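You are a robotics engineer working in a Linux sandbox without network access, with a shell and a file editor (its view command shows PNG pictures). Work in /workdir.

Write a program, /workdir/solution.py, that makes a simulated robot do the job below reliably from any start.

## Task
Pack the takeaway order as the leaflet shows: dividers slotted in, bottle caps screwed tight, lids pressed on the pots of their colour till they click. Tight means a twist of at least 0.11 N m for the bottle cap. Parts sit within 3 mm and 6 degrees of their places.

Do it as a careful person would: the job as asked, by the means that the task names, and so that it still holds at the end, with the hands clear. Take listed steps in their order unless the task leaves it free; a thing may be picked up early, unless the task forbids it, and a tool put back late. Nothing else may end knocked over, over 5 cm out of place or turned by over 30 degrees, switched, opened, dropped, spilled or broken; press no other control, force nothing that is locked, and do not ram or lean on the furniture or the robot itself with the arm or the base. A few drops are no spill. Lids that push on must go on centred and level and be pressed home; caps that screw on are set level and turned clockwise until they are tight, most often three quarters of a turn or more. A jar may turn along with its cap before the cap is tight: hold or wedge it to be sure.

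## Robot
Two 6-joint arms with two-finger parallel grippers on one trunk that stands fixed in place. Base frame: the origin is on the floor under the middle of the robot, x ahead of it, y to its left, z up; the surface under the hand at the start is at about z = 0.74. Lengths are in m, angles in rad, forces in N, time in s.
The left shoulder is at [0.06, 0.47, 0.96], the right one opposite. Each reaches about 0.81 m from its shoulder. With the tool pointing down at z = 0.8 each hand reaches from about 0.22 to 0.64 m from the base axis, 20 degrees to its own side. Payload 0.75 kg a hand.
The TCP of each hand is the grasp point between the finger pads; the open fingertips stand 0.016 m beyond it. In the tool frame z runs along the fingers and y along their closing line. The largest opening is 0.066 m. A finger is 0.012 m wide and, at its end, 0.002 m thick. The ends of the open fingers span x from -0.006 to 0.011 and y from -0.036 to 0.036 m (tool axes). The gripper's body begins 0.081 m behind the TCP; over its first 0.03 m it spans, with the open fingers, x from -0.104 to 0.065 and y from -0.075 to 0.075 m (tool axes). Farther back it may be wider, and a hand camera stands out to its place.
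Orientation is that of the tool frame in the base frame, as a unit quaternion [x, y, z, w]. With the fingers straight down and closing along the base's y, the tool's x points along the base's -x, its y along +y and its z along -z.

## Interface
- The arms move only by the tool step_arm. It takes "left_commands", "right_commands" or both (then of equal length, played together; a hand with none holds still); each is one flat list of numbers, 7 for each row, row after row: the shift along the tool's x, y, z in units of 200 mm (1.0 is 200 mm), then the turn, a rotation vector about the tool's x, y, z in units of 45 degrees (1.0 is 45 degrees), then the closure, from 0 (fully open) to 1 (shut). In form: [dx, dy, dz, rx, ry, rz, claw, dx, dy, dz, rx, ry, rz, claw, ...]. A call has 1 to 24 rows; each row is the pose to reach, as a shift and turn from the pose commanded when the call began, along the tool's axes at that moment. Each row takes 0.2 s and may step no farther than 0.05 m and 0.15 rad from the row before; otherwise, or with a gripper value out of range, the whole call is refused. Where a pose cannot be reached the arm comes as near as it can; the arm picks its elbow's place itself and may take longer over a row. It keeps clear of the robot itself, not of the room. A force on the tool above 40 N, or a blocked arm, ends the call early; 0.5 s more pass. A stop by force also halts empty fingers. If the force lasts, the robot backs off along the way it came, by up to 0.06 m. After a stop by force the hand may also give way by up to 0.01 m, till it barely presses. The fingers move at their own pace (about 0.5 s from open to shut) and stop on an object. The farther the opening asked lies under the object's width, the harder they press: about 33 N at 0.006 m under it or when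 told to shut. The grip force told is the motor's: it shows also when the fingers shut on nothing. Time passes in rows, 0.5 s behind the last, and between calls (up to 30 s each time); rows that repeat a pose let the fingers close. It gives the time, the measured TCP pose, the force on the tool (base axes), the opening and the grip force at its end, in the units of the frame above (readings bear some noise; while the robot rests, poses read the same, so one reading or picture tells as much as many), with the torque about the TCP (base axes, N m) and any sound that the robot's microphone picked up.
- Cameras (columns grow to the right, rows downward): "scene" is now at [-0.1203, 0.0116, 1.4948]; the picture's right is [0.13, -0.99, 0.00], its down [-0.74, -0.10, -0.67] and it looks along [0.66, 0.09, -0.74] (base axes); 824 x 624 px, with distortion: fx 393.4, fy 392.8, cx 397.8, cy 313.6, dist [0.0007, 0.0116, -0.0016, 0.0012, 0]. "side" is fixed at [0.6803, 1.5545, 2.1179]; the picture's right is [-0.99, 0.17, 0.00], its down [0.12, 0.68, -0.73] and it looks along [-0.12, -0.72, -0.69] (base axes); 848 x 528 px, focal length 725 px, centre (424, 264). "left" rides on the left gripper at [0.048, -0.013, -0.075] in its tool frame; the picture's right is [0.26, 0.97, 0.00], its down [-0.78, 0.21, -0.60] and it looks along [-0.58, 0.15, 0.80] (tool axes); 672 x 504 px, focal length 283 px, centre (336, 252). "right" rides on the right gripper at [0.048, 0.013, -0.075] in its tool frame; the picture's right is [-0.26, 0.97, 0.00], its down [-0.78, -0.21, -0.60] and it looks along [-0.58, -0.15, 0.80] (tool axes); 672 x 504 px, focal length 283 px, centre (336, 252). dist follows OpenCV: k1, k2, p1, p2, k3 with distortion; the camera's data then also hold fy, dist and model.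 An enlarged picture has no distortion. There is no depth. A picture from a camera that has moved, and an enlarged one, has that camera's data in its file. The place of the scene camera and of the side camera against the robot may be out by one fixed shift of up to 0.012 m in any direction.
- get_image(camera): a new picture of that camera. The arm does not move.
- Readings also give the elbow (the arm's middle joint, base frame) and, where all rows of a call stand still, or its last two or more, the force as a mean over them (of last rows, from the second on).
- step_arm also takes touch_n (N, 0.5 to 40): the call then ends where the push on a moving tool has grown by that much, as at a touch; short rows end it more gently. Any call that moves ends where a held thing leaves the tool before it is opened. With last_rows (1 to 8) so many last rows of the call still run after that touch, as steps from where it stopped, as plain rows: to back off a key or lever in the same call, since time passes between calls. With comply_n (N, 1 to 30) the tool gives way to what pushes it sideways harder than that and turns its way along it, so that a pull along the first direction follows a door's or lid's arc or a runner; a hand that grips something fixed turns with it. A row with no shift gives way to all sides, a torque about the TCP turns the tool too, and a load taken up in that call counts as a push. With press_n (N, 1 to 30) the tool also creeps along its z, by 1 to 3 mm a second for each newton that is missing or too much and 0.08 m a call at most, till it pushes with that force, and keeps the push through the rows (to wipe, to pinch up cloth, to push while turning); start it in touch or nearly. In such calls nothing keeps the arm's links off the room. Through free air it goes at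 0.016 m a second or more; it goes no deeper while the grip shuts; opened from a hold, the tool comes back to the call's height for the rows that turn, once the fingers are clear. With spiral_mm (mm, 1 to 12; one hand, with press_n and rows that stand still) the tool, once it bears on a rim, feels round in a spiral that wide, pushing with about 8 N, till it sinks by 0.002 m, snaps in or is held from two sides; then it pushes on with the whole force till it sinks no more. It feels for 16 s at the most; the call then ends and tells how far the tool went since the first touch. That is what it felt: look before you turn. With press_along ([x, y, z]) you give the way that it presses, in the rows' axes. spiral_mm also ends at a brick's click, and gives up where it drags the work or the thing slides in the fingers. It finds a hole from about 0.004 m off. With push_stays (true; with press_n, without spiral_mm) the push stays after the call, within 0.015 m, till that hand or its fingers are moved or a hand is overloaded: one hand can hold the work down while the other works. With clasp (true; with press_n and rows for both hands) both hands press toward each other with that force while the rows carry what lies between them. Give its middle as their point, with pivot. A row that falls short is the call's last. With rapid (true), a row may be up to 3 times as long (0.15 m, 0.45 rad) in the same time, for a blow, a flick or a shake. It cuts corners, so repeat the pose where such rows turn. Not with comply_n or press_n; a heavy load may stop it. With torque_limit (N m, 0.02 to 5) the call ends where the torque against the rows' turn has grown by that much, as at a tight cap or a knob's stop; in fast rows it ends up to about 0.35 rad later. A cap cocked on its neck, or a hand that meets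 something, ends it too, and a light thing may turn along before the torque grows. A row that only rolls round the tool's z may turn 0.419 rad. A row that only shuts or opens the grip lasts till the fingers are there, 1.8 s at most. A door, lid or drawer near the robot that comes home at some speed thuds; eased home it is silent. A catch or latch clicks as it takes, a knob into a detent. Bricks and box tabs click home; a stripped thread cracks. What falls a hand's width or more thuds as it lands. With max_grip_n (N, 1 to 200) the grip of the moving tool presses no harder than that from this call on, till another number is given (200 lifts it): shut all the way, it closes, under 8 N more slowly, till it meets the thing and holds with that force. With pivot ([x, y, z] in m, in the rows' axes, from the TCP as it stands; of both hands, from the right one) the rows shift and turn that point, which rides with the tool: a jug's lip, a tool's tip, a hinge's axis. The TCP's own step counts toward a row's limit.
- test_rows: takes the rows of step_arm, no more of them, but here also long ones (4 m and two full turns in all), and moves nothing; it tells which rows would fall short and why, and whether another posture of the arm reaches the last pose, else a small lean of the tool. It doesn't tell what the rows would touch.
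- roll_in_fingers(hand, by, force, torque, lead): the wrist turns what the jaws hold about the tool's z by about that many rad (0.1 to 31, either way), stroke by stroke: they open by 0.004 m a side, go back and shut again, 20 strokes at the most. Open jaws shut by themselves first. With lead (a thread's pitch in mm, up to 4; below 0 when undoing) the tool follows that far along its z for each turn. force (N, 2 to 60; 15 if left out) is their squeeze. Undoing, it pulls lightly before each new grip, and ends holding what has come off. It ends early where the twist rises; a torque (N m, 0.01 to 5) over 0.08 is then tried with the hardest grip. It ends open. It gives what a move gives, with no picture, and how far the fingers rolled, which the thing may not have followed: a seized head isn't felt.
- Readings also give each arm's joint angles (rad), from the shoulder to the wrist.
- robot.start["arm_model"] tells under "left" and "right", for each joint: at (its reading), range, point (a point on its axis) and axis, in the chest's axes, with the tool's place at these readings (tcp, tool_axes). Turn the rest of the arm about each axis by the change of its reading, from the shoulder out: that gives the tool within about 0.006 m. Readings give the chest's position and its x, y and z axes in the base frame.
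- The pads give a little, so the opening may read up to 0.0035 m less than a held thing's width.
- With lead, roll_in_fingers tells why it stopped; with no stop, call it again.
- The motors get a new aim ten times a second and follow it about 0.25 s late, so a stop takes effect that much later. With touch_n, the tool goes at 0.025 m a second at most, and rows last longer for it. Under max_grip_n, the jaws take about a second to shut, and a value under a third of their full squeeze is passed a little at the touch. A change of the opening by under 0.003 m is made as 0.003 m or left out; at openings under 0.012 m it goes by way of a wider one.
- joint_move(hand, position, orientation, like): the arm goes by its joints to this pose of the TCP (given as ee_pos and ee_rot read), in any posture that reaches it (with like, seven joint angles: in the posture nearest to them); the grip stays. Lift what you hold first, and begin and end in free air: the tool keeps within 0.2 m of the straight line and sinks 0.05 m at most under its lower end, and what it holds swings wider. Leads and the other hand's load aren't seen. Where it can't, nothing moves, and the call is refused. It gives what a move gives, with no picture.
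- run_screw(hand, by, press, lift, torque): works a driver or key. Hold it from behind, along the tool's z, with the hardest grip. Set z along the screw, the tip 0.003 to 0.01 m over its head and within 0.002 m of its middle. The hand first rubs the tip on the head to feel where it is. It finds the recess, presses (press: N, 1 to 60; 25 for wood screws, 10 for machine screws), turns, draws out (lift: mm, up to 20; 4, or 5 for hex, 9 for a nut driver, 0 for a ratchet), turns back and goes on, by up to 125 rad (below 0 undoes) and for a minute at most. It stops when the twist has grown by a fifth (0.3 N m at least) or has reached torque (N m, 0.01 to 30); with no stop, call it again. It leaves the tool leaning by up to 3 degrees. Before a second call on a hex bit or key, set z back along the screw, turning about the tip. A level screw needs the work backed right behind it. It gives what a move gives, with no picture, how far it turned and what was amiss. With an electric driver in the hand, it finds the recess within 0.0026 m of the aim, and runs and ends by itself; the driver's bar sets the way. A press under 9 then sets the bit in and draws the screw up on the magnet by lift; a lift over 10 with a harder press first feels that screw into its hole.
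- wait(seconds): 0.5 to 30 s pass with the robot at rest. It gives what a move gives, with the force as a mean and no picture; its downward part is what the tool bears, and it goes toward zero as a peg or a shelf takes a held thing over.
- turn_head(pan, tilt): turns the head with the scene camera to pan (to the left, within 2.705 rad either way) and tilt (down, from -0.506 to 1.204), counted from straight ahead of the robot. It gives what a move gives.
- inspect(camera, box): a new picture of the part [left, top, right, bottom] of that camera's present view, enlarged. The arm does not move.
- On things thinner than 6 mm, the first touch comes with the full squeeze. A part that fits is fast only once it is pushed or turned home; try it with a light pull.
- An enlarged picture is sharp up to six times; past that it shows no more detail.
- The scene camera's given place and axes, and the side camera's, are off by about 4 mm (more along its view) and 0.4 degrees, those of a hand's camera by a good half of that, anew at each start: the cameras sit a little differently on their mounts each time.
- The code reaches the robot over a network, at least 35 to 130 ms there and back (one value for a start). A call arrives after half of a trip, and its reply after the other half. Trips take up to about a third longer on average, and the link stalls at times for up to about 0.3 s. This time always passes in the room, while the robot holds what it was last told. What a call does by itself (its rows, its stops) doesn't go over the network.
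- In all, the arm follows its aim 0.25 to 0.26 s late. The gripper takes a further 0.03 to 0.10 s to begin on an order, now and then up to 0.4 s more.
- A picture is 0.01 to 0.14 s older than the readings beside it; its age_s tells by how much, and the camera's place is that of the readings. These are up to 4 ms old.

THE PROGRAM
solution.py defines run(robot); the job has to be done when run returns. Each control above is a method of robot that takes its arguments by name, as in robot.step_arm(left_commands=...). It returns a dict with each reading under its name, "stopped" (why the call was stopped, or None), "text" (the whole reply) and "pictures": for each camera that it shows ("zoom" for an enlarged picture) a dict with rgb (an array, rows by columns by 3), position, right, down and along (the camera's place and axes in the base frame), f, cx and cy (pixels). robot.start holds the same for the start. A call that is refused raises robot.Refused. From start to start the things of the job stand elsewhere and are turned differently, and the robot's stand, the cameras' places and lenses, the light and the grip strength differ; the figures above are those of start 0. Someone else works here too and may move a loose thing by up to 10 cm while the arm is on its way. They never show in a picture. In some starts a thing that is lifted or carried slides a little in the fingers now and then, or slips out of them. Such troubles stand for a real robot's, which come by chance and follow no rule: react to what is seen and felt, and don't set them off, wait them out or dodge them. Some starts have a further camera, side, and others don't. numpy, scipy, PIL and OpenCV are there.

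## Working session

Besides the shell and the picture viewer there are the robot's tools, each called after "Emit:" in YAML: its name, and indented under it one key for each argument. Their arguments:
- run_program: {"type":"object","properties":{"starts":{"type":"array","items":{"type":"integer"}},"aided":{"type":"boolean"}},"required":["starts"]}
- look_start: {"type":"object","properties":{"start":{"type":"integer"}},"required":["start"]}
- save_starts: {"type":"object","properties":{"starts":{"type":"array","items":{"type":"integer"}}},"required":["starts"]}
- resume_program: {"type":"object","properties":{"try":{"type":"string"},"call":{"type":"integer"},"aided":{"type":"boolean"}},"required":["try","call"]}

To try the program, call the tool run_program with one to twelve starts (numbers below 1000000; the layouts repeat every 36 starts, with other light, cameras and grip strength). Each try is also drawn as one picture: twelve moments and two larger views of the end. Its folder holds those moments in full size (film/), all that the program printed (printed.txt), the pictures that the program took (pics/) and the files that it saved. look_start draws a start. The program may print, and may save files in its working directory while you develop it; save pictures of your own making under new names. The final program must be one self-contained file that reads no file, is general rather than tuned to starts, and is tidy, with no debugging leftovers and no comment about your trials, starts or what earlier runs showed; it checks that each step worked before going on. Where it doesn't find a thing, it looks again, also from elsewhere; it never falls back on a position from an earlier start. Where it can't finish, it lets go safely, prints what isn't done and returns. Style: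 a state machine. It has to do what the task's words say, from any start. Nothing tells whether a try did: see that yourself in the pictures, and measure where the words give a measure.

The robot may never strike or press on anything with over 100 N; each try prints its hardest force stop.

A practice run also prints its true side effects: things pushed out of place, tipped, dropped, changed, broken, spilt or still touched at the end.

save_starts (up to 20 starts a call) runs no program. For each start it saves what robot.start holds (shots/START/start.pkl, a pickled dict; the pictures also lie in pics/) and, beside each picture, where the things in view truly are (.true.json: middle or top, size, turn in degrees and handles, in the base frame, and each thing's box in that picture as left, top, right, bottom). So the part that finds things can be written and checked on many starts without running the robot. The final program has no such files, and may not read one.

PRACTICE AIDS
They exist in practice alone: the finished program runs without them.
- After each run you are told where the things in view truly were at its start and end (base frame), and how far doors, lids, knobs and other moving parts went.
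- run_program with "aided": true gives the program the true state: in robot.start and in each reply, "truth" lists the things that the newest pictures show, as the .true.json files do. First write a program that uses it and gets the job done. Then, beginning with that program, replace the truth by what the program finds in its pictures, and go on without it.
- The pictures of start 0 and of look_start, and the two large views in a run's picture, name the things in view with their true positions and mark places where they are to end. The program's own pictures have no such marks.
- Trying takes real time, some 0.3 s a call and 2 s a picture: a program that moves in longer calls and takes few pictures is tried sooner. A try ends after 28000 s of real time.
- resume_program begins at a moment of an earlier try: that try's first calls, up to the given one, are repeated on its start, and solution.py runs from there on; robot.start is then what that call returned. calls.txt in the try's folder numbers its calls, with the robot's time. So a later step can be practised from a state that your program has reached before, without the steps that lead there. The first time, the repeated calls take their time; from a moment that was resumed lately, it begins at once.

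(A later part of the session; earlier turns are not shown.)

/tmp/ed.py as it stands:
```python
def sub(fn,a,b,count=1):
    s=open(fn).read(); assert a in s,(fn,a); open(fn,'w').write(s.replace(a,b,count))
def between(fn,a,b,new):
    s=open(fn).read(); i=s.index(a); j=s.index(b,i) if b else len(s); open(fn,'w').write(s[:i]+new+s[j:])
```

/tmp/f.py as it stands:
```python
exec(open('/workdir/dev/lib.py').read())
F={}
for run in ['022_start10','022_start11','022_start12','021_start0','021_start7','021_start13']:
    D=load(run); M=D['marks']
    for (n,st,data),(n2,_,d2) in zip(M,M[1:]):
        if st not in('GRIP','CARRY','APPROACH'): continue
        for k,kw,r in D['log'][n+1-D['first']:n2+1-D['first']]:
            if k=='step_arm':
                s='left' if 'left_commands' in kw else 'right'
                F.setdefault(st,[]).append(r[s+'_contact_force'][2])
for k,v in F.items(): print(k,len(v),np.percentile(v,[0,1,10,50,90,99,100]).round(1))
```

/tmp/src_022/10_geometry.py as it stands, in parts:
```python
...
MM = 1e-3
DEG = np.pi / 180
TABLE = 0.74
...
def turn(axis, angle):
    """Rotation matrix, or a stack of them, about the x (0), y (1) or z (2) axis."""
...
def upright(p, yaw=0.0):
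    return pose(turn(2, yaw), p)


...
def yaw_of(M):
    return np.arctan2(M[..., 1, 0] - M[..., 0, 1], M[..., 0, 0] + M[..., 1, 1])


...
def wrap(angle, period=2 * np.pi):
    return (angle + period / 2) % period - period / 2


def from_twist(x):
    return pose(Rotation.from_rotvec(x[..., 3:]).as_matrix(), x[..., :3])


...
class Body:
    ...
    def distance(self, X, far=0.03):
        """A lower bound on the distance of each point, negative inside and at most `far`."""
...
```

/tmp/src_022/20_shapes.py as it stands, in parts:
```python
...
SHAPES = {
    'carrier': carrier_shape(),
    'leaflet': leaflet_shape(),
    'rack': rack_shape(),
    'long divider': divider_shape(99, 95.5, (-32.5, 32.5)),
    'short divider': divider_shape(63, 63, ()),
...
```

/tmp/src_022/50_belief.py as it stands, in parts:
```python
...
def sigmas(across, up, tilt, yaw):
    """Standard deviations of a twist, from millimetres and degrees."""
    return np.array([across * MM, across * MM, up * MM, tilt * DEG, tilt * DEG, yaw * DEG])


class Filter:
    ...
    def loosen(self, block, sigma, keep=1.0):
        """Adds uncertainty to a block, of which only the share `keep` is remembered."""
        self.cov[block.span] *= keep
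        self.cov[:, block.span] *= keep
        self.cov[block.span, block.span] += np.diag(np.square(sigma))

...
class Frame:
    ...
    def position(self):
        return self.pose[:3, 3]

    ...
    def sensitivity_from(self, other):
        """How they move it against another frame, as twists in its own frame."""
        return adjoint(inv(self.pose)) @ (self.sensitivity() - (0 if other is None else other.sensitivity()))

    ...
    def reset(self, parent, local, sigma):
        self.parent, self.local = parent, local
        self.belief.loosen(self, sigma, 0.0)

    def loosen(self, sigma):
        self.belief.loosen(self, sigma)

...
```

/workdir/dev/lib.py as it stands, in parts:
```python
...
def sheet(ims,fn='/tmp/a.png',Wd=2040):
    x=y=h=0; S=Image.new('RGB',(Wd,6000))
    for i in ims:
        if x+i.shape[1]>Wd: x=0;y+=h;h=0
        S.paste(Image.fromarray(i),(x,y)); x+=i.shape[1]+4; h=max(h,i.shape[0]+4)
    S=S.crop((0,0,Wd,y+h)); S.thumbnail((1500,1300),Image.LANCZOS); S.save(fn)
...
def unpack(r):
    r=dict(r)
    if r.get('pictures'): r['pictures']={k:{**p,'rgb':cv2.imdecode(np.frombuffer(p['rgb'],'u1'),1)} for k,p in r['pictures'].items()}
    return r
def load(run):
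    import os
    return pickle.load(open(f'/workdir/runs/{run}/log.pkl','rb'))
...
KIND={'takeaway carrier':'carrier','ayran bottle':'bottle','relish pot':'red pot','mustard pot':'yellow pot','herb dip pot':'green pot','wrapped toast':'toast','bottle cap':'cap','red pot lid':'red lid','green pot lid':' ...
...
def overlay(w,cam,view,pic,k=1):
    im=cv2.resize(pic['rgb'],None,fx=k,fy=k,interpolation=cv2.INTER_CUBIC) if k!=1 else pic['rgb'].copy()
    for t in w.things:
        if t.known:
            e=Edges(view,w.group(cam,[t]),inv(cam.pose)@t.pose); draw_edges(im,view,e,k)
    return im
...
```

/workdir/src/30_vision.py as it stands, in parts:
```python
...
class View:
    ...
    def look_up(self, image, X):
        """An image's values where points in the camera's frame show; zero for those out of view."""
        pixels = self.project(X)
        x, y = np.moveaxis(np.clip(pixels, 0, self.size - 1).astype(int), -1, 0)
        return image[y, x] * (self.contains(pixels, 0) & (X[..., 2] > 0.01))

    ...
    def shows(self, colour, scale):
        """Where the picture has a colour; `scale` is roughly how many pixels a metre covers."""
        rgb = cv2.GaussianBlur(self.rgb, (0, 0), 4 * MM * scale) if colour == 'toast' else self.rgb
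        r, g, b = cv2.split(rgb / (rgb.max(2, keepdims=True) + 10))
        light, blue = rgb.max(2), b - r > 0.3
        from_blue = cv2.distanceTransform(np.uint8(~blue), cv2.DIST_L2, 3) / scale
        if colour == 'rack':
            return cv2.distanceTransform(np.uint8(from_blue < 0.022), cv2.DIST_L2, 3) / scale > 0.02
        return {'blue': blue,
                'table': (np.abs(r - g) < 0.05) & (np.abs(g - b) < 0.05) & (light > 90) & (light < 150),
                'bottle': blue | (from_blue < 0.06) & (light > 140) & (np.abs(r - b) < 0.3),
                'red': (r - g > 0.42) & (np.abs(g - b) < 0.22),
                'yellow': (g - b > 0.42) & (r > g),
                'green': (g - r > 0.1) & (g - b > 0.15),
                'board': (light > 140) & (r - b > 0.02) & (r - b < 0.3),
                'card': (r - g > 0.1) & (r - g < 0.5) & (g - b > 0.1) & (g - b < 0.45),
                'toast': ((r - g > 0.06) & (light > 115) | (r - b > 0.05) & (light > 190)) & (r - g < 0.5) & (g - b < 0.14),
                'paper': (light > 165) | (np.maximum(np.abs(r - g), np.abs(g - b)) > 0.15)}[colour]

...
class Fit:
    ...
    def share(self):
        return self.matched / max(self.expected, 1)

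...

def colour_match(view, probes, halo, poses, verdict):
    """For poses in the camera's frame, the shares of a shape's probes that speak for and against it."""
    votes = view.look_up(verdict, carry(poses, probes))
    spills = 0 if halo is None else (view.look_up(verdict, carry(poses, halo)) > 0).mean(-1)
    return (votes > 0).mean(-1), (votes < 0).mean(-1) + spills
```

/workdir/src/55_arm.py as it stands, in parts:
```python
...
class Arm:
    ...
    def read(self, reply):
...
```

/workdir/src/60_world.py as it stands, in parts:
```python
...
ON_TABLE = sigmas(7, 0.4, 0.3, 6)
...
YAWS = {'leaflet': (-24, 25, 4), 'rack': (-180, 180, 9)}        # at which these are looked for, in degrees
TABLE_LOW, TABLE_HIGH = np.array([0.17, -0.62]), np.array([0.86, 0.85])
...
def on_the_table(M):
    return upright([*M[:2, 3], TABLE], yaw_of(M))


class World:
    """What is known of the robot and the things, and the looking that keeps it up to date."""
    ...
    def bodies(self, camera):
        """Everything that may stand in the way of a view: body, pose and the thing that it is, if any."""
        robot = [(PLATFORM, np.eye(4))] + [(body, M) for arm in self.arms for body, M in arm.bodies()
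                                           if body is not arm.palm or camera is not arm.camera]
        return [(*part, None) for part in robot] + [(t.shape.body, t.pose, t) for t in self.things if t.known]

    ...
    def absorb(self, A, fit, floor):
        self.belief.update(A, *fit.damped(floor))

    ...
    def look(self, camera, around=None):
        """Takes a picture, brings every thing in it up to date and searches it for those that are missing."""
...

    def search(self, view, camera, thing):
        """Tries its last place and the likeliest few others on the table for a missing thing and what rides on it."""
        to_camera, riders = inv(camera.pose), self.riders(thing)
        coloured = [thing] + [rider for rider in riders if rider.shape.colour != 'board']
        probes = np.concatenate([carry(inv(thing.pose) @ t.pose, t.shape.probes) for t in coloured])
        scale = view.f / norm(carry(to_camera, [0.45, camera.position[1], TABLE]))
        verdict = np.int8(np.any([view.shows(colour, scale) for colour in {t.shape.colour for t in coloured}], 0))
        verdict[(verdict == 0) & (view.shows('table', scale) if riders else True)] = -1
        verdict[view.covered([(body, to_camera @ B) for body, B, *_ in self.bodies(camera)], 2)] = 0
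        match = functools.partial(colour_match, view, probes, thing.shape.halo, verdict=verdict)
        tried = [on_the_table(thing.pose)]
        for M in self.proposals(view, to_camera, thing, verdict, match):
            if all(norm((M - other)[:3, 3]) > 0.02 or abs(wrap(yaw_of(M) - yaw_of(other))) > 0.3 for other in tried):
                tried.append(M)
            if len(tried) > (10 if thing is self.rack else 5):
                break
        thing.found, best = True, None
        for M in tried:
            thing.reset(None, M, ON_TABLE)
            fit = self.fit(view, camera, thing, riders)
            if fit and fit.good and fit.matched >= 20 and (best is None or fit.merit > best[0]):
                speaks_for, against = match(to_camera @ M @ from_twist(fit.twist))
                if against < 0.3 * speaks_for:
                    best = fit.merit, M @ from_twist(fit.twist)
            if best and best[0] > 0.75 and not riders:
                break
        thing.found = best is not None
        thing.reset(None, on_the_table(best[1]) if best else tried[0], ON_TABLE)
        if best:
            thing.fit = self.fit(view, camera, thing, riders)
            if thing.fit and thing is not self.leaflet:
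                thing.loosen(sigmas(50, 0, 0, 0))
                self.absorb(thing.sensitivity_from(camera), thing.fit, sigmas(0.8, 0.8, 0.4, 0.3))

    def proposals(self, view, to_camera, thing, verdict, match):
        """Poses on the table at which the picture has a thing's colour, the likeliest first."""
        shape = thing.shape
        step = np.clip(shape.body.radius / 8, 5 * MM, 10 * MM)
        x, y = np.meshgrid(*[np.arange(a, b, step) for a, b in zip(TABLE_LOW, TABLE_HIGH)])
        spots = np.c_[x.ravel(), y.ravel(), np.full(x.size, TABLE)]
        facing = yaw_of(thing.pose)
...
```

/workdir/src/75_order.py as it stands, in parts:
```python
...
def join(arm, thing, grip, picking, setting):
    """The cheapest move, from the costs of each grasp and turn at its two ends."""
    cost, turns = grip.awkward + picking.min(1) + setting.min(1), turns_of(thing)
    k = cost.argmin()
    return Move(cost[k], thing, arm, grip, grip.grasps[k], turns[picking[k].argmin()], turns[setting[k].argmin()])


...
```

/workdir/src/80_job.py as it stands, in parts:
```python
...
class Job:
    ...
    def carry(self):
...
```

```bash
cd /workdir && for f in show calls stats track slides relook refind resume; do echo "== $f"; cat dev/$f.py; done; ls shots; ls runs/023_start16 | head -20
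```

```text
== show
exec(open('/workdir/dev/lib.py').read())
a=[x for x in sys.argv[2:] if x[0]!='-']; o=[x for x in sys.argv[2:] if x[0]=='-']
if not a: print([(l[0],l[1][0]) for l in load(sys.argv[1])['looks']])
else: show(sys.argv[1],list(map(int,a)),2 if '-2' in o else 1,raw='-r' in o)
== calls
"""calls.py RUN A B: readings of the calls A..B, in mm."""
exec(open('/workdir/dev/lib.py').read())
D=load(sys.argv[1]); a,b=int(sys.argv[2]),int(sys.argv[3]); prev=None
for n in range(a,b+1):
    if n-D['first']>=len(D['log']): break
    m,k,r=D['log'][n-D['first']]
    if 'left_ee_pos' not in r: print(n,m,k['camera']); continue
    s='left' if 'left_commands' in k or k.get('hand')=='left' else 'right'; c=np.reshape(k.get(s+'_commands',[0]*7),(-1,7))
    R=Rotation.from_quat(r[s+'_ee_rot']).as_matrix()
    print(n,s[0],len(c),'cmd',(R@c[-1,:3]*200).round(1),'%.0f'%(c[-1,5]*45),'pos',(np.array(r[s+'_ee_pos'])*1000).round(1),'F',np.round(r[s+'_contact_force'],1),'Tz %.2f'%r[s+'_ft_torque'][2],'w %.1f/%.0f'%(r[s+'_grip_width']*1000,r[s+'_grip_force']),r['stopped'] or '',{x:v for x,v in k.items() if 'comm' not in x} or '',{x:v for x,v in r.items() if not re.match('left|right|chest|head|truth|pictures|text|clock|stopped',x)} or '')
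== stats
"""stats.py RUN...: per state visit, for SET / SCREW / PRESS."""
exec(open('/workdir/dev/lib.py').read())
for run in [a for a in sys.argv[1:] if a[0]!='-']:
    D=load(run); M=D['marks']; out={}
    for (n,st,data),(n2,_,d2) in zip(M,M[1:]):
        if st not in('SET','SCREW','PRESS','CHECK'): continue
        L=D['log'][n+1-D['first']:n2+1-D['first']]; j=thaw(d2,None); m=j.move; s=m.arm.name
        steps=[r for k,_,r in L if k=='step_arm']; pics=sum(k=='get_image' for k,_,r in L); F=max([r[s+'_contact_force'][2] for r in steps],default=0)
        k=m.thing.kind.split()[-1]; k=m.thing.kind[0]+'div' if k=='divider' else k
        if st=='SET': out.setdefault(k,[]).append('%s%d%s/%.0f'%('n' if m.purpose is Purpose.NUDGE else '' if m.slot else 'r',len(steps),'*'*pics,F))
        if st=='SCREW': out.setdefault('screw',[]).append('%s%.0f:%s%s'%(s[0],m.slot.turned/DEG,''.join('x' if r['stopped'] else '.' for k,kw,r in L if 'torque_limit' in kw),'!' if m.slot.fast else ''))
        if st=='PRESS': out.setdefault('press',[]).append('%d/%.0f'%(len(steps),F))
        if st=='CHECK' and m.slot and not m.slot.below and 'div' not in k: out[k][-1]+='>%.1f'%(m.slot.miss[0]/MM) if m.slot.thing else ''
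    print(run)
    for k,v in out.items(): print('  ',k,' '.join(v))
== track
"""track.py RUN A B KIND: the belief about a kind of thing before each look, against the truth."""
exec(open('/workdir/dev/lib.py').read())
run=sys.argv[1]; a,b=int(sys.argv[2]),int(sys.argv[3]); kind=sys.argv[4]; D=load(run)
for l in D['looks']:
    if a<=l[0]<=b:
        job,cam,around,pic,tr=relook(run,l[0],D); w=job.world; T=[t for t in w.things if t.kind==kind]
        f=lambda t:'%s y%.1f l%.1f'%((carry(t.pose,t.shape.body.middle)/MM).round(1),yaw_of(t.pose)/DEG,lean_of(t.pose)/DEG)
        before=[f(t) for t in T]; w.look(cam,around)
        print(l[0],cam.name[0],job.state.name,' | '.join('%s -> %s %s'%(x,f(t),'%d/%d'%(t.fit.matched,t.fit.expected)) for x,t in zip(before,T) if t.fit),'TRUE',*['%s y%.0f t%.0f'%((np.array(t['centre'])*1000).round(),t['yaw'],t['tilt']) for t in tr or [] if KIND.get(t['name'],t['name'])==kind])
== slides
"""slides.py RUN...: in-hand changes between looks."""
exec(open('/workdir/dev/lib.py').read())
for run in sys.argv[1:]:
    D=load(run); last=None
    for n,data in sorted([(l[0]-1,l[-1]) for l in D['looks']]+[(m[0],m[2]) for m in D['marks']],key=lambda x:x[0]):
        j=thaw(data,None); a=[a for a in j.world.arms if a.held]
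        if not a: last=None; continue
        a=a[0]; key=(a.name,j.world.things.index(a.held))
        if last and last[0]==key:
            d=to_twist(inv(last[1])@a.held.local)/np.repeat([MM,DEG],3)
            if norm(d[:3])>2.2 or norm(d[3:])>2: print(run,n,j.state.name,a.held.kind,d.round(1))
        last=key,a.held.local
== relook
"""relook.py RUN [step]: repeats logged looks with the present code; lists losses and jumps."""
exec(open('/workdir/dev/lib.py').read())
run=sys.argv[1]; D=load(run); step=int(sys.argv[2]) if len(sys.argv)>2 else 1; t0=time.time(); c=0
for l in D['looks'][::step]:
    n=l[0]; job,cam,around,pic,tr=relook(run,n,D); w=job.world; c+=1
    before={t:(t.local.copy(),t.known) for t in w.things}; log=[]
    orig=Frame.loosen
    def spy(s,sig):
        if sig[0]<.04: log.append(s)
        orig(s,sig)
    Frame.loosen=spy; w.look(cam,around); Frame.loosen=orig
    out=['%s jump %s %d/%d'%(t.kind,(to_twist(inv(before[t][0])@t.local)/np.repeat([MM,DEG],3)).round(1),t.fit.matched,t.fit.expected) for t in log if not t.carried_by]
    out+=['LOST '+t.kind for t in w.things if before[t][1] and not t.found]
    m=job.move
    if m and m.thing and m.thing.known and cam is m.arm.camera and job.state.name in('APPROACH','GRIP','CHECK','SCREW') and not(m.thing.fit and m.thing.fit.good): out.append('unseen %s %s'%(m.thing.kind,m.thing.fit and (m.thing.fit.matched,m.thing.fit.expected)))
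    if out: print(n,cam.name,job.state.name,'; '.join(out),flush=True)
print('%.2f s a look'%((time.time()-t0)/c))
== refind
exec(open('/workdir/dev/lib.py').read())
for run,ns in (('021_start1',[85+3,700,775,909]),('021_start9',[59,61,62,794,796,797]),('021_start13',[648,649])):
  D=load(run)
  for n in ns:
    if not any(l[0]==n for l in D['looks']): continue
    job,cam,around,pic,tr=relook(run,n,D); w=job.world; c=w.carrier
    if not c.known: continue
    M=c.pose.copy(); c.local=upright(M[:3,3]+[.05,-.06,0],yaw_of(M)+.3); t0=time.time(); w.look(cam,around)
    print(run,n,cam.name,len(w.riders(c)),c.found,(to_twist(inv(M)@c.pose)/np.repeat([MM,DEG],3)).round(1),'%.1fs'%(time.time()-t0),[t.kind for t in w.things if not t.found])
== resume
"""resume.py RUN CALL [STATE]: writes /tmp/resume.py with the job as it was after that call."""
import sys,pickle,base64
D=pickle.load(open(f'/workdir/runs/{sys.argv[1]}/log.pkl','rb')); n=int(sys.argv[2])
m=[m for m in D['marks'] if m[0]==n and (len(sys.argv)<4 or m[1]==sys.argv[3])][0]
open('/tmp/resume.py','w').write('RESUME=(%d,%r)\n'%(n,base64.b64encode(m[2]).decode())); print(m[1],len(m[2]))
0
1
10
11
12
13
14
15
16
17
2
3
4
5
6
7
8
9
calls.txt
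film
film.png
log.pkl
notes.txt
pics
printed.txt
solution.py
```

```bash
cd /workdir && export OMP_NUM_THREADS=1 OPENBLAS_NUM_THREADS=1 && head -30 runs/023_start16/notes.txt && cat runs/023_start16/printed.txt && python3 dev/show.py 023_start16 3 4 5 6 7 8 9 && ls shots/16 shots/16/pics; cat dev/x_survey.py | head -30
```

```text
   9   11.9 SURVEY
  19   41.8 SEARCH
  19   41.8 ARRANGE
  19   41.8 CHOOSE long divider BRING left span 0 cost 2.9 lean 29 off -16 
  24   55.8 APPROACH long divider  fit 98/111
  30   61.4 GRIP long divider open 2.0 inhand [-1.5  0.   0.2 -0.1  0.2  0. ] fit 32/47
  37   68.8 CARRY long divider err [ 0.1  1.  40.8 -0.1 -0.5  0.2] fit 29/47
  43   75.8 SET long divider err [-0.   0.3 -0.4  0.5  0.  -0. ] fit 29/47
  45   78.5 RELEASE long divider  fit 29/47
  46   78.5 CHECK long divider err [ 0.   0.2  0.2  0.1 -0.1  0. ] fit 108/117
  46   78.5 CHOOSE short divider BRING left span 0 cost 1.6 lean 15 off -22 
  49   85.0 APPROACH short divider  fit 93/101
  56   91.9 GRIP short divider open 2.2 inhand [ 2.5 -0.1  2.3 -0.3 -0.8  0. ] fit 43/51
  63  100.2 CARRY short divider err [-0.7  3.3 44.6  0.7  0.8  0.2] fit 46/49
  72  107.1 SLANT_IN short divider err [-0.  -0.4 22.7 -0.1  0.   0.8] fit 43/49
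  74  111.1 SET short divider err [ 1.   0.3  0.7 -0.1 -0.1  0.1] fit 43/49
  76  114.2 RELEASE short divider  fit 43/49
  77  114.2 CHECK short divider err [ 0.   0.3  0.4 -0.   0.  -0.1] fit 78/82
  77  114.2 CHOOSE short divider BRING left span 0 cost 1.9 lean 22 off -16 
  82  122.6 APPROACH short divider  fit 86/91
  88  128.0 GRIP short divider open 2.2 inhand [-1.  -0.2  1.5 -0.5  0.3 -0.2] fit 42/57
  95  136.1 CARRY short divider err [-0.6  0.8 46.4  0.2  0.3  0.1] fit 45/52
 105  144.2 SLANT_IN short divider err [ 0.4 -0.3 21.2 -0.1 -0.1 -1. ] fit 44/56
 109  150.4 SET short divider err [ 1.3 -1.7  0.6 -0.2 -0.2  0. ] fit 44/56
 111  153.1 RELEASE short divider  fit 44/56
 112  153.1 CHECK short divider err [ 0.  -0.3 -0.3  0.   0.7  0.4] fit 69/77
 112  153.1 CHOOSE toast BRING left span 0 cost 2.1 lean 22 off 12 
 117  161.1 APPROACH toast  fit 129/130
 123  168.6 GRIP toast open 27.7 inhand [ 2.4  0.1 -1.2 -0.3  1.4  0.6] fit 79/103
 128  177.6 CARRY toast err [-1.9  0.6 50.2  0.3  0.2 -0. ] fit 67/92
approach: the toast is not where it was
approach: the toast is not where it was
choose: no hand can get at the toast
true lr0.0 sr0.8 sr0.7/t2 tt0.0 tt1.0
calls 214 clock 299.1 done 5
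4 rack:420/444 bote:107/113 redt:30/30 yelt:24/26 gret:27/27 redd:24/24 yeld:26/29 gred:26/26 toat:32/46 capp:24/24 capp:23/24 missing ['carrier', 'leaflet', 'bottle', 'bottle', 'toast', 'cap']
5 rack:82/83 lonr:156/157 shor:111/114 shor:113/114 bote:144/154 yelt:29/29 gret:67/67 redd:54/59 gred:60/65 toat:51/112 toat:53/98 capp:42/42 capp:38/38 missing ['carrier', 'leaflet', 'bottle', 'bottle', 'cap']
6 rack:84/84 lonr:157/157 shor:111/114 shor:111/113 redt:69/69 yelt:60/60 gret:63/63 redd:51/55 yeld:62/67 gred:54/61 toat:51/91 capp:39/39 missing ['carrier', 'leaflet', 'bottle', 'bottle', 'cap']
7 bote:137/148 bote:148/155 bote:149/158 capp:36/36 capp:28/40 missing ['carrier', 'leaflet']
8 carr:239/280 leat:95/98 rack:16/19 lonr:57/81 bote:119/127 bote:122/135 bote:19/23 redt:22/24 gret:16/19 redd:24/24 yeld:24/24 gred:18/24 toat:14/45 toat:4/32 capp:24/24 capp:31/31 missing ['toast', 'toast']
9 carr:198/280 rack:73/94 lonr:119/147 shor:95/112 shor:116/116 bote:61/105 bote:50/79 bote:60/96 redt:46/46 yelt:43/43 gret:31/31 redd:26/27 gred:29/32 capp:24/24 capp:19/24 capp:15/24 missing ['toast', 'toast']
shots/16:
pics
start.pkl

shots/16/pics:
000_left.json
000_left.png
000_left.true.json
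000_right.json
000_right.png
000_right.true.json
000_scene.json
000_scene.png
000_scene.true.json
000_side.json
000_side.png
000_side.true.json
def watch_pose(arm,target,at):
    d=np.asarray(target)-at; return pose(pointing(np.arctan2(d[1],d[0]),np.arctan2(np.hypot(*d[:2]),-d[2])-22*DEG),at)
def run(robot):
    t0=time.time(); robot=Recorder(robot); w=World(robot); notes=[]
    for a in w.arms: a.go([watch_pose(a,[0.43,0.08,0.76],np.array([0.25,0.48*a.side,1.10]))])
    w.look(w.scene,box((200,800),(-600,820),(740,860)))
    for y0,y1 in ((-0.22,0.38),(-0.62,-0.1),(0.26,0.84)):
        w.look(w.scene,box((200,800),(y0*1000,y1*1000),(740,800)))
    for a in w.arms:
        w.look(a.camera)
        w.look(a.camera,box((280,600),(-100,260),(740,780)))
    print([t.kind for t in w.things if not t.known])
    robot.save()
```

View /tmp/a.png

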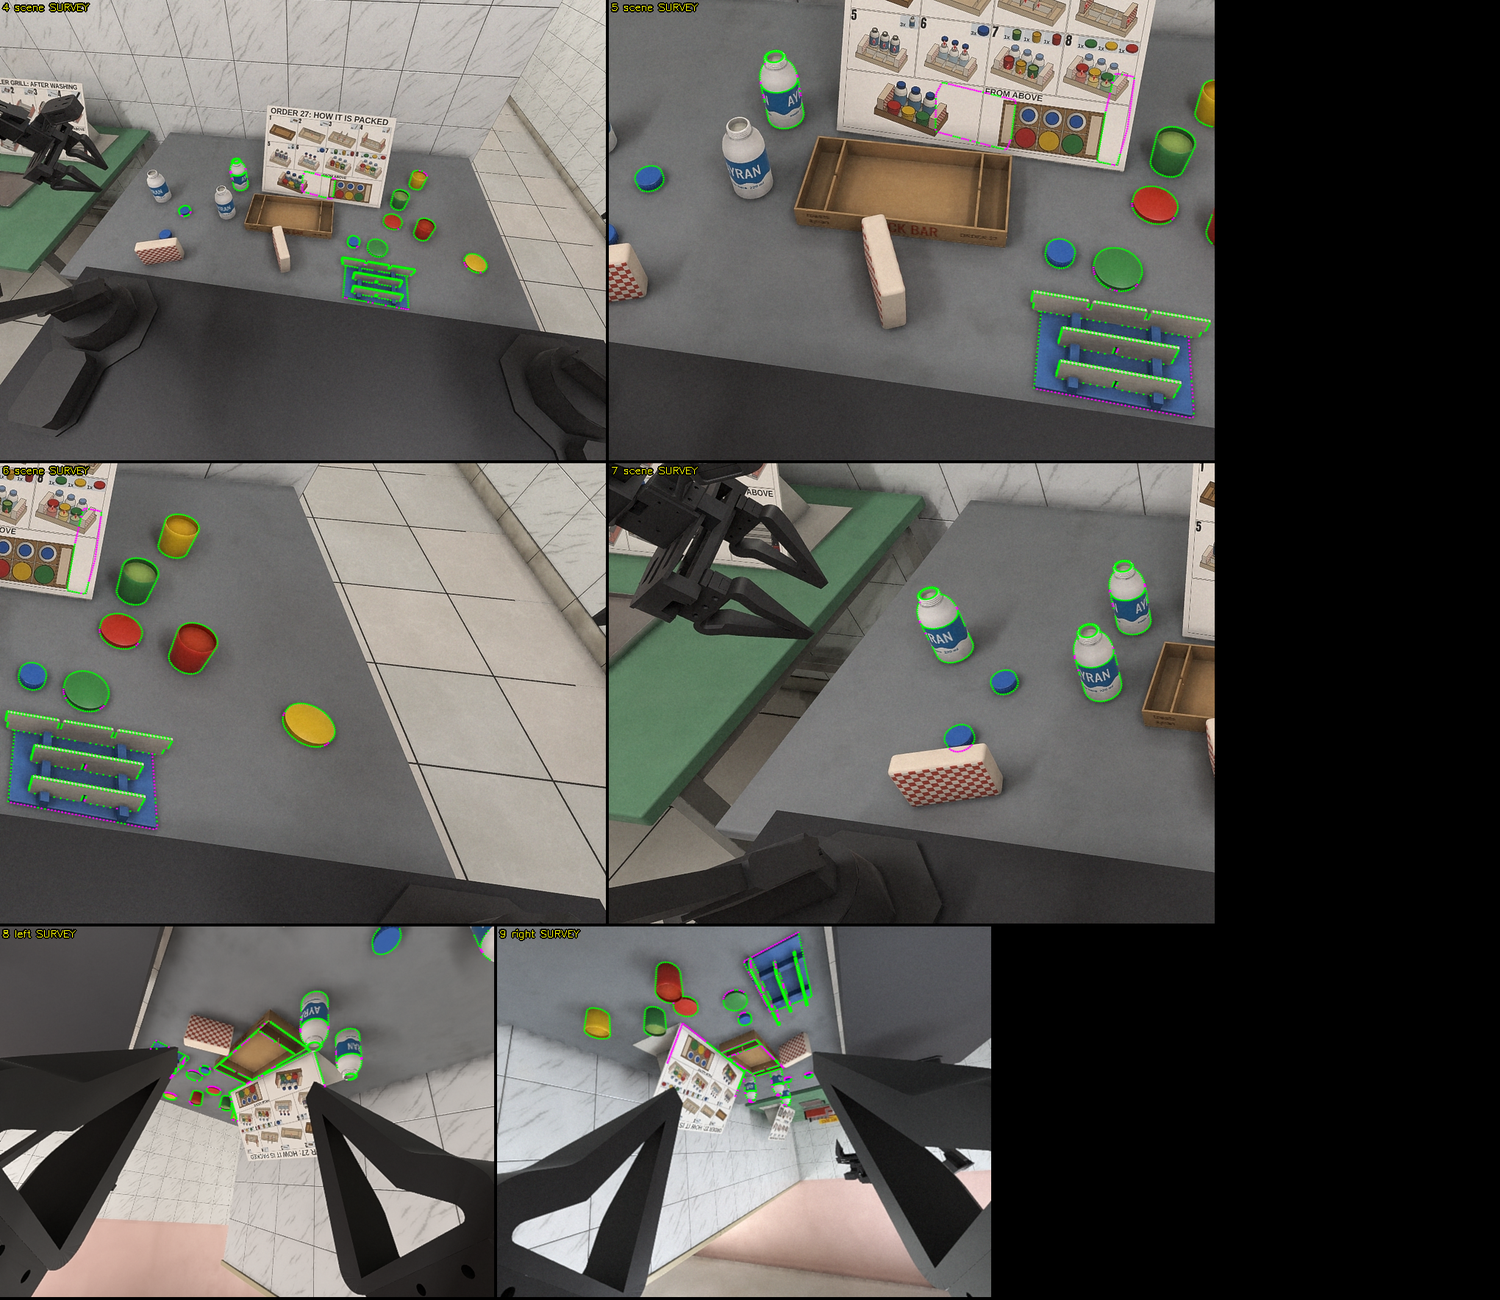

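```bash
cd /workdir && export OMP_NUM_THREADS=1 OPENBLAS_NUM_THREADS=1 && ls runs | tr '\n' ' '; cat > dev/mksurveys.py <<'E'
"""Extracts the first survey of logged runs to /workdir/surveys/N.pkl"""
exec(open('/workdir/dev/lib.py').read())
import os
os.makedirs('/workdir/surveys',exist_ok=True)
for d in sorted(glob.glob('/workdir/runs/0[2-9]*')):
    run=d.split('/')[-1]; n=run.split('start')[1]; fn=f'/workdir/surveys/{n}.pkl'
    if os.path.exists(fn) or not os.path.exists(d+'/log.pkl'): continue
    D=load(run)
    if D['first']: continue
    end=[m[0] for m in D['marks'] if m[1]!='SURVEY'][0]
    pickle.dump(D['log'][:end+1],open(fn,'wb')); print(run,end,D['log'][0][2].get('truth') is not None)
E
python3 dev/mksurveys.py
cat > dev/surveys.py <<'E'
"""surveys.py [N...] [-v]: repeats logged first surveys; missing things and ghosts after each picture."""
exec(open('/workdir/dev/lib.py').read())
def survey(n,verbose=False,upto=99):
    L=pickle.load(open(f'/workdir/surveys/{n}.pkl','rb'))
    class R: start=unpack(L[0][2])
    w=World(R); T={}; out=[]; t0=time.time(); ims=[]
    for _,_,r in L:
        for t in r.get('truth') or []: T[t['name'],tuple(np.round(t['centre'],2))]=t
    ab=lambda t:t.kind[:2]+t.kind.split()[-1][0]*(' ' in t.kind)
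    def ghosts():
        g=[]
        for t in w.things:
            own=[x for x in T.values() if KIND.get(x['name'],x['name'])==t.kind]
            if t.known and own and min(norm(carry(t.pose,[0,0,t.shape.size[2]/2])-x['centre']) for x in own)>0.028: g.append(ab(t))
        return g
    for m,k,r in L[1:]:
        if 'left_ee_pos' in r: w.read(r)
        if m in('inspect','get_image'):
            pic=list(unpack(r)['pictures'].values())[0]; w.photograph=lambda c,a=None: pic
            cam=w.scene if k['camera']=='scene' else w.arms[k['camera']=='right'].camera
            if len(out)==upto: return w,cam,pic
            v=w.look(cam,None if m=='get_image' else 1)
            out.append(','.join([ab(t) for t in w.things if not t.found]+['!'+g for g in ghosts()]))
            if verbose: ims.append(overlay(w,cam,v,pic))
    print('%3s %4.1fs'%(n,time.time()-t0),' | '.join(out),flush=True)
    if verbose: sheet(ims)
if __name__=='__main__' and sys.argv[0].endswith('surveys.py'):
    ns=[a for a in sys.argv[1:] if a[0]!='-'] or sorted([f.split('/')[-1][:-4] for f in glob.glob('/workdir/surveys/*.pkl')],key=int)
    if '-a' in sys.argv: ns=ns[::2]
    if '-b' in sys.argv: ns=ns[1::2]
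    for n in ns: survey(n,'-v' in sys.argv)
E
(python3 dev/surveys.py -a > /tmp/sa.txt & python3 dev/surveys.py -b > /tmp/sb.txt; wait); sort -n /tmp/sa.txt /tmp/sb.txt
```

```text
002_start0 003_start0 004_start0 005_start0 006_start0 006_start1 006_start2 006_start3 007_start5 008_start1 008_start12 008_start13 008_start2 008_start3 008_start4 009_start6 009_start9 010_start6 010_start9 011_start5 012_start6 012_start9 013_start5 013_start9 014_start5 014_start9 015_start9 016_start9 017_start6 018_start9 019_start9 020_start6 020_start9 021_start0 021_start1 021_start13 021_start7 021_start9 022_start10 022_start11 022_start12 022_start14 022_start15 022_start16 022_start2 022_start3 022_start4 022_start5 022_start6 022_start8 023_start15 023_start16 023_start17 023_start2 023_start3 023_start4 023_start5 023_start6 023_start7 023_start8 020_start6 8 True
020_start9 9 True
021_start0 9 True
021_start1 8 True
021_start13 9 True
021_start7 8 True
022_start10 9 True
022_start11 8 True
022_start12 9 True
022_start14 9 True
022_start15 8 True
022_start16 9 True
022_start2 8 True
022_start3 8 True
022_start4 9 True
022_start5 9 True
022_start8 8 True
023_start17 9 True
  0  6.7s grp,to,to | to | to |  |  | 
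  1  5.7s grp,grl |  |  |  |  | 
  2  6.0s to,to,ca | to | to |  |  | 
  3  6.7s ca,grp,grl,to,to,ca | grp,ca | ca |  |  | 
  4  5.6s to,to |  |  |  |  | 
  5  5.2s to,to |  |  |  |  | 
  6  5.4s grp,grl |  |  |  |  | 
  7  6.1s grp,grl,to,to |  |  |  |  | 
  8  5.3s grp,grl | grl |  |  |  | 
  9  4.9s ca,ca,ca | ca,ca | ca,ca |  |  | 
 10  6.1s grp,to,to |  |  |  |  | 
 11  5.9s grp,grl | grp |  |  |  | 
 12  6.8s ca,grp,grl,to,to | grp,to | to |  |  | 
 13  5.9s to,to |  |  |  |  | 
 14  6.6s bo,to,to |  |  |  |  | 
 15  6.6s bo,grp,grl,to,to |  |  |  |  | 
 16  9.1s ca,le,bo,bo,bo,grp,grl,to,ca,!to | bo,ca,!to | bo,ca,!to | !to | !to | !to
 17  6.6s yep,grp,grl | grl |  |  |  | 
```

```bash
cd /workdir && export OMP_NUM_THREADS=1 OPENBLAS_NUM_THREADS=1 && rm -rf /tmp/src_023 && cp -r src /tmp/src_023 && python3 - <<'E'
exec(open('/tmp/ed.py').read())
between('src/30_vision.py','def colour_match(','', '''def halo_of(corners, margin=10 * MM):
    """Points just outside the outline of some corners in the camera's frame, or of each in a stack of such sets."""
    ways = turn(2, np.arange(8) * np.pi / 4)[..., 0]
    outermost = (corners / np.maximum(corners[..., 2:], 1e-3) @ ways.T).argmax(-2)
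    tips = np.take_along_axis(corners, outermost[..., None], -2) + margin * ways
    return np.concatenate([tips, (tips + np.roll(tips, 1, -2)) / 2], -2)


class Colours:
    """Tells how well the colours of a picture fit a thing, with what rides on it, at poses in the camera's frame."""

    def __init__(self, view, members, scale, covered):
        self.view, self.halo = view, members[0][0].halo
        self.probes = np.concatenate([carry(place, shape.probes) for shape, place in members])
        corners = np.concatenate([carry(place, shape.body.corners) for shape, place in members])
        self.corners = corners[ConvexHull(corners).vertices]
        shows = np.any([view.shows(colour, scale) for colour in {shape.colour for shape, _ in members}], 0)
        self.right, self.wrong = shows & ~covered, ~shows & ~covered
        if len(members) > 1 or self.halo is not None:
            self.wrong &= view.shows('table', scale)

    def shares(self, poses):
        """Of the probes that show the right colour, of those that show a wrong one, and of the halo that shows the right one."""
        probes = carry(poses, self.probes)
        halo = halo_of(carry(poses, self.corners)) if self.halo is None else carry(poses, self.halo)
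        return [self.view.look_up(*pair).mean(-1) for pair in ((self.right, probes), (self.wrong, probes), (self.right, halo))]

    def merit(self, poses, tolerance):
        """Positive where what speaks against a pose is within a share of what speaks for it."""
        right, wrong, spill = self.shares(poses)
        return np.where((right > 0.3) & (wrong + 0.6 * spill < tolerance * right), right - wrong - 0.6 * spill, 0)
''')
sub('src/30_vision.py',"""'paper': (light > 165) | (np.maximum(np.abs(r - g), np.abs(g - b)) > 0.15)}""","""'paper': light > 165}""")
between('src/60_world.py','    def search(self','', '''    def search(self, view, camera, thing):
        """Tries its last place and the likeliest few others on the table for a missing thing and what rides on it."""
        to_camera, riders = inv(camera.pose), self.riders(thing)
        members = [(t.shape, inv(thing.pose) @ t.pose) for t in [thing, *riders] if t.shape.colour != 'board']
        scale = view.f / norm(carry(to_camera, [0.45, camera.position[1], TABLE]))
        covered = view.covered([(body, to_camera @ B) for body, B, _ in self.bodies(camera)], 2)
        colours = Colours(view, members or [(thing.shape, np.eye(4))], scale, covered)
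        tried = [on_the_table(thing.pose)]
        for M in self.proposals(view, to_camera, thing, colours):
            if all(norm((M - other)[:3, 3]) > 0.02 or abs(wrap(yaw_of(M) - yaw_of(other))) > 0.3 for other in tried):
                tried.append(M)
            if len(tried) > (10 if thing is self.rack else 6):
                break
        thing.found, best = True, None
        for M in tried:
            thing.reset(None, M, ON_TABLE)
            fit = self.fit(view, camera, thing, riders)
            if fit and fit.good and fit.matched >= 20 and (best is None or fit.merit > best[0]):
                if SPY is not None: SPY.append((thing.kind, M @ from_twist(fit.twist), fit, colours.shares(to_camera @ M @ from_twist(fit.twist))))
                if colours.merit(to_camera @ M @ from_twist(fit.twist), 0.35):
                    best = fit.merit, M @ from_twist(fit.twist)
            if best and best[0] > 0.75 and not riders:
                break
        thing.found = best is not None
        thing.reset(None, on_the_table(best[1]) if best else tried[0], ON_TABLE)
        if best:
            thing.fit = self.fit(view, camera, thing, riders)
            if thing.fit and thing is not self.leaflet:
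                thing.loosen(sigmas(50, 0, 0, 0))
                self.absorb(thing.sensitivity_from(camera), thing.fit, sigmas(0.8, 0.8, 0.4, 0.3))

    def proposals(self, view, to_camera, thing, colours):
        """Poses on the table at which the picture has a thing's colour, the likeliest first."""
        shape = thing.shape
        step = np.clip(shape.body.radius / 8, 5 * MM, 10 * MM)
        x, y = np.meshgrid(*[np.arange(a, b, step) for a, b in zip(TABLE_LOW, TABLE_HIGH)])
        spots = np.c_[x.ravel(), y.ravel(), np.full(x.size, TABLE)]
        facing = yaw_of(thing.pose)
        seen = carry(to_camera, spots + turn(2, facing) @ shape.probes.mean(0))
        size = int(np.clip(view.f * shape.size[:2].min() / 2 / np.median(norm(seen, axis=1)), 3, 99))
        spots = spots[view.look_up(cv2.blur(np.float32(colours.right), (size, size)), seen) > 0.2]
        for other in self.things:
            if other.known:
                spots = spots[other.shape.body.distance(carry(inv(other.pose), spots + [0, 0, 2 * MM])) > 0.01]
        yaws = facing + np.arange(*YAWS.get(thing.kind, (1,) if shape.round else (-90, 90, 9))) * DEG
        poses = upright(spots[:, None], yaws).reshape(-1, 4, 4)
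        merit = np.concatenate([colours.merit(to_camera @ part, 0.6) for part in np.array_split(poses, 1 + len(poses) // 4000)])
        order = np.argsort(-merit)[:1500]
        return poses[order[merit[order] > 0]]
SPY = None
''')
sub('dev/surveys.py',"            v=w.look(cam,None if m=='get_image' else 1)\n","""            globals()['SPY']=[]; v=w.look(cam,None if m=='get_image' else 1)
            for kind,M,fit,sh in SPY if '-s' in sys.argv else []:
                own=[x for x in T.values() if KIND.get(x['name'],x['name'])==kind]
                d=min(norm(carry(M,[0,0,SHAPES[kind].size[2]/2])-x['centre']) for x in own)/MM if own else -1
                open('/tmp/spy.txt','a').write('%s %d %s %.0f %d %d %.2f %.2f %.2f\\n'%(n,len(out),kind.replace(' ','_'),d,fit.matched,fit.expected,*sh))
""")
E
rm -f /tmp/spy.txt; (python3 dev/surveys.py -a -s > /tmp/sa.txt & python3 dev/surveys.py -b -s > /tmp/sb.txt; wait); sort -n /tmp/sa.txt /tmp/sb.txt
```

```text
  0  6.0s  |  |  |  |  | 
  1  5.9s rep |  |  |  |  | 
  2  5.9s bo,ca |  |  |  |  | 
  3  5.9s ca | ca | ca |  |  | 
  4  5.8s  |  |  |  |  | 
  5  5.8s to |  |  |  |  | 
  6  5.7s  |  |  |  |  | 
  7  5.9s  |  |  |  |  | 
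  8  6.0s  |  |  |  |  | 
  9  6.1s ca,ca,ca | ca,ca | ca,ca |  |  | 
 10  5.7s  |  |  |  |  | 
 11  5.7s  |  |  |  |  | 
 12  8.5s ra,grl | ra,grl | grl | grl |  | 
 13  6.0s  |  |  |  |  | 
 14  5.9s  |  |  |  |  | 
 15  6.0s  |  |  |  |  | 
 16  5.5s ca | ca | ca |  |  | 
 17  5.8s yep |  |  |  |  | 
```

```bash
cd /workdir && python3 - <<'E'
import numpy as np, collections
R=[l.split() for l in open('/tmp/spy.txt')]
by=collections.defaultdict(list)
for r in R: by[r[2]].append(r)
for k,v in by.items():
    a=np.array([[float(x) for x in r[3:]] for r in v]); share=a[:,1]/a[:,2]; bad=(a[:,4]+0.6*a[:,5])/np.maximum(a[:,3],.01)
    t=a[:,0]<28
    print(k,'true',t.sum(),'share min %.2f p10 %.2f'%(share[t].min(),np.percentile(share[t],10)),'bad max %.2f p90 %.2f'%(bad[t].max(),np.percentile(bad[t],90)),'right min %.2f'%a[t,3].min(),'| ghosts',[(r[0],r[1],int(float(r[3])),round(s,2),round(b,2)) for r,s,b,x in zip(v,share,bad,t) if not x][:8])
print([' '.join(r) for r in by['rack'] if r[0] in('12','5')])
print([' '.join(r) for r in by['leaflet']][:30])
E
export OMP_NUM_THREADS=1; python3 dev/surveys.py 12 -v
```

```text
carrier true 18 share min 0.93 p10 0.94 bad max 0.33 p90 0.16 right min 0.75 | ghosts []
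leaflet true 20 share min 0.67 p10 0.84 bad max 0.60 p90 0.22 right min 0.77 | ghosts []
rack true 51 share min 0.62 p10 0.70 bad max 0.36 p90 0.36 right min 0.27 | ghosts []
bottle true 57 share min 0.84 p10 0.88 bad max 0.42 p90 0.16 right min 0.31 | ghosts []
yellow_pot true 21 share min 0.88 p10 1.00 bad max 0.20 p90 0.12 right min 0.39 | ghosts []
green_pot true 18 share min 1.00 p10 1.00 bad max 0.00 p90 0.00 right min 0.81 | ghosts []
red_lid true 18 share min 0.96 p10 1.00 bad max 0.00 p90 0.00 right min 1.00 | ghosts []
yellow_lid true 18 share min 0.86 p10 0.89 bad max 0.06 p90 0.00 right min 0.94 | ghosts []
green_lid true 18 share min 0.79 p10 0.95 bad max 0.00 p90 0.00 right min 1.00 | ghosts []
toast true 37 share min 0.89 p10 0.92 bad max 0.20 p90 0.09 right min 0.62 | ghosts []
cap true 67 share min 0.83 p10 0.90 bad max 0.00 p90 0.00 right min 0.59 | ghosts []
red_pot true 18 share min 1.00 p10 1.00 bad max 0.00 p90 0.00 right min 0.69 | ghosts []
['5 0 rack -1 248 270 0.55 0.00 0.12', '5 0 rack -1 402 419 0.76 0.14 0.00', '12 0 rack -1 155 166 0.27 0.00 0.12', '12 0 rack -1 310 321 0.45 0.16 0.00', '12 0 rack -1 151 166 0.27 0.00 0.12', '12 0 rack -1 253 309 0.45 0.16 0.00', '12 0 rack -1 310 321 0.45 0.16 0.00', '12 0 rack -1 310 322 0.45 0.16 0.00', '12 0 rack -1 314 323 0.45 0.16 0.00', '12 0 rack -1 156 166 0.27 0.00 0.12', '12 0 rack -1 247 309 0.45 0.16 0.00', '12 0 rack -1 307 321 0.45 0.16 0.00', '12 2 rack -1 295 335 0.49 0.14 0.00', '12 2 rack -1 299 336 0.49 0.14 0.00', '12 2 rack -1 298 336 0.49 0.14 0.00']
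['1 0 leaflet -1 101 107 0.81 0.00 0.04', '0 0 leaflet -1 92 107 0.83 0.00 0.21', '3 0 leaflet -1 107 107 0.83 0.00 0.00', '2 0 leaflet -1 107 107 0.83 0.00 0.00', '4 0 leaflet -1 103 107 0.83 0.00 0.08', '5 0 leaflet -1 101 107 0.81 0.00 0.00', '6 0 leaflet -1 104 107 0.85 0.00 0.04', '7 0 leaflet -1 102 107 0.83 0.00 0.12', '9 0 leaflet -1 96 107 0.83 0.00 0.08', '8 0 leaflet -1 107 107 0.83 0.00 0.04', '10 0 leaflet -1 107 107 0.83 0.00 0.08', '11 0 leaflet -1 94 107 0.81 0.00 0.25', '12 0 leaflet -1 72 107 0.77 0.21 0.38', '12 0 leaflet -1 74 107 0.77 0.21 0.42', '12 0 leaflet -1 105 105 0.81 0.00 0.00', '13 0 leaflet -1 107 107 0.83 0.00 0.00', '15 0 leaflet -1 101 107 0.81 0.00 0.00', '14 0 leaflet -1 94 107 0.85 0.00 0.12', '17 0 leaflet -1 98 107 0.81 0.00 0.17', '16 0 leaflet -1 105 107 0.83 0.00 0.00']
 12  8.8s ra,grl | ra,grl | grl | grl |  | 
```

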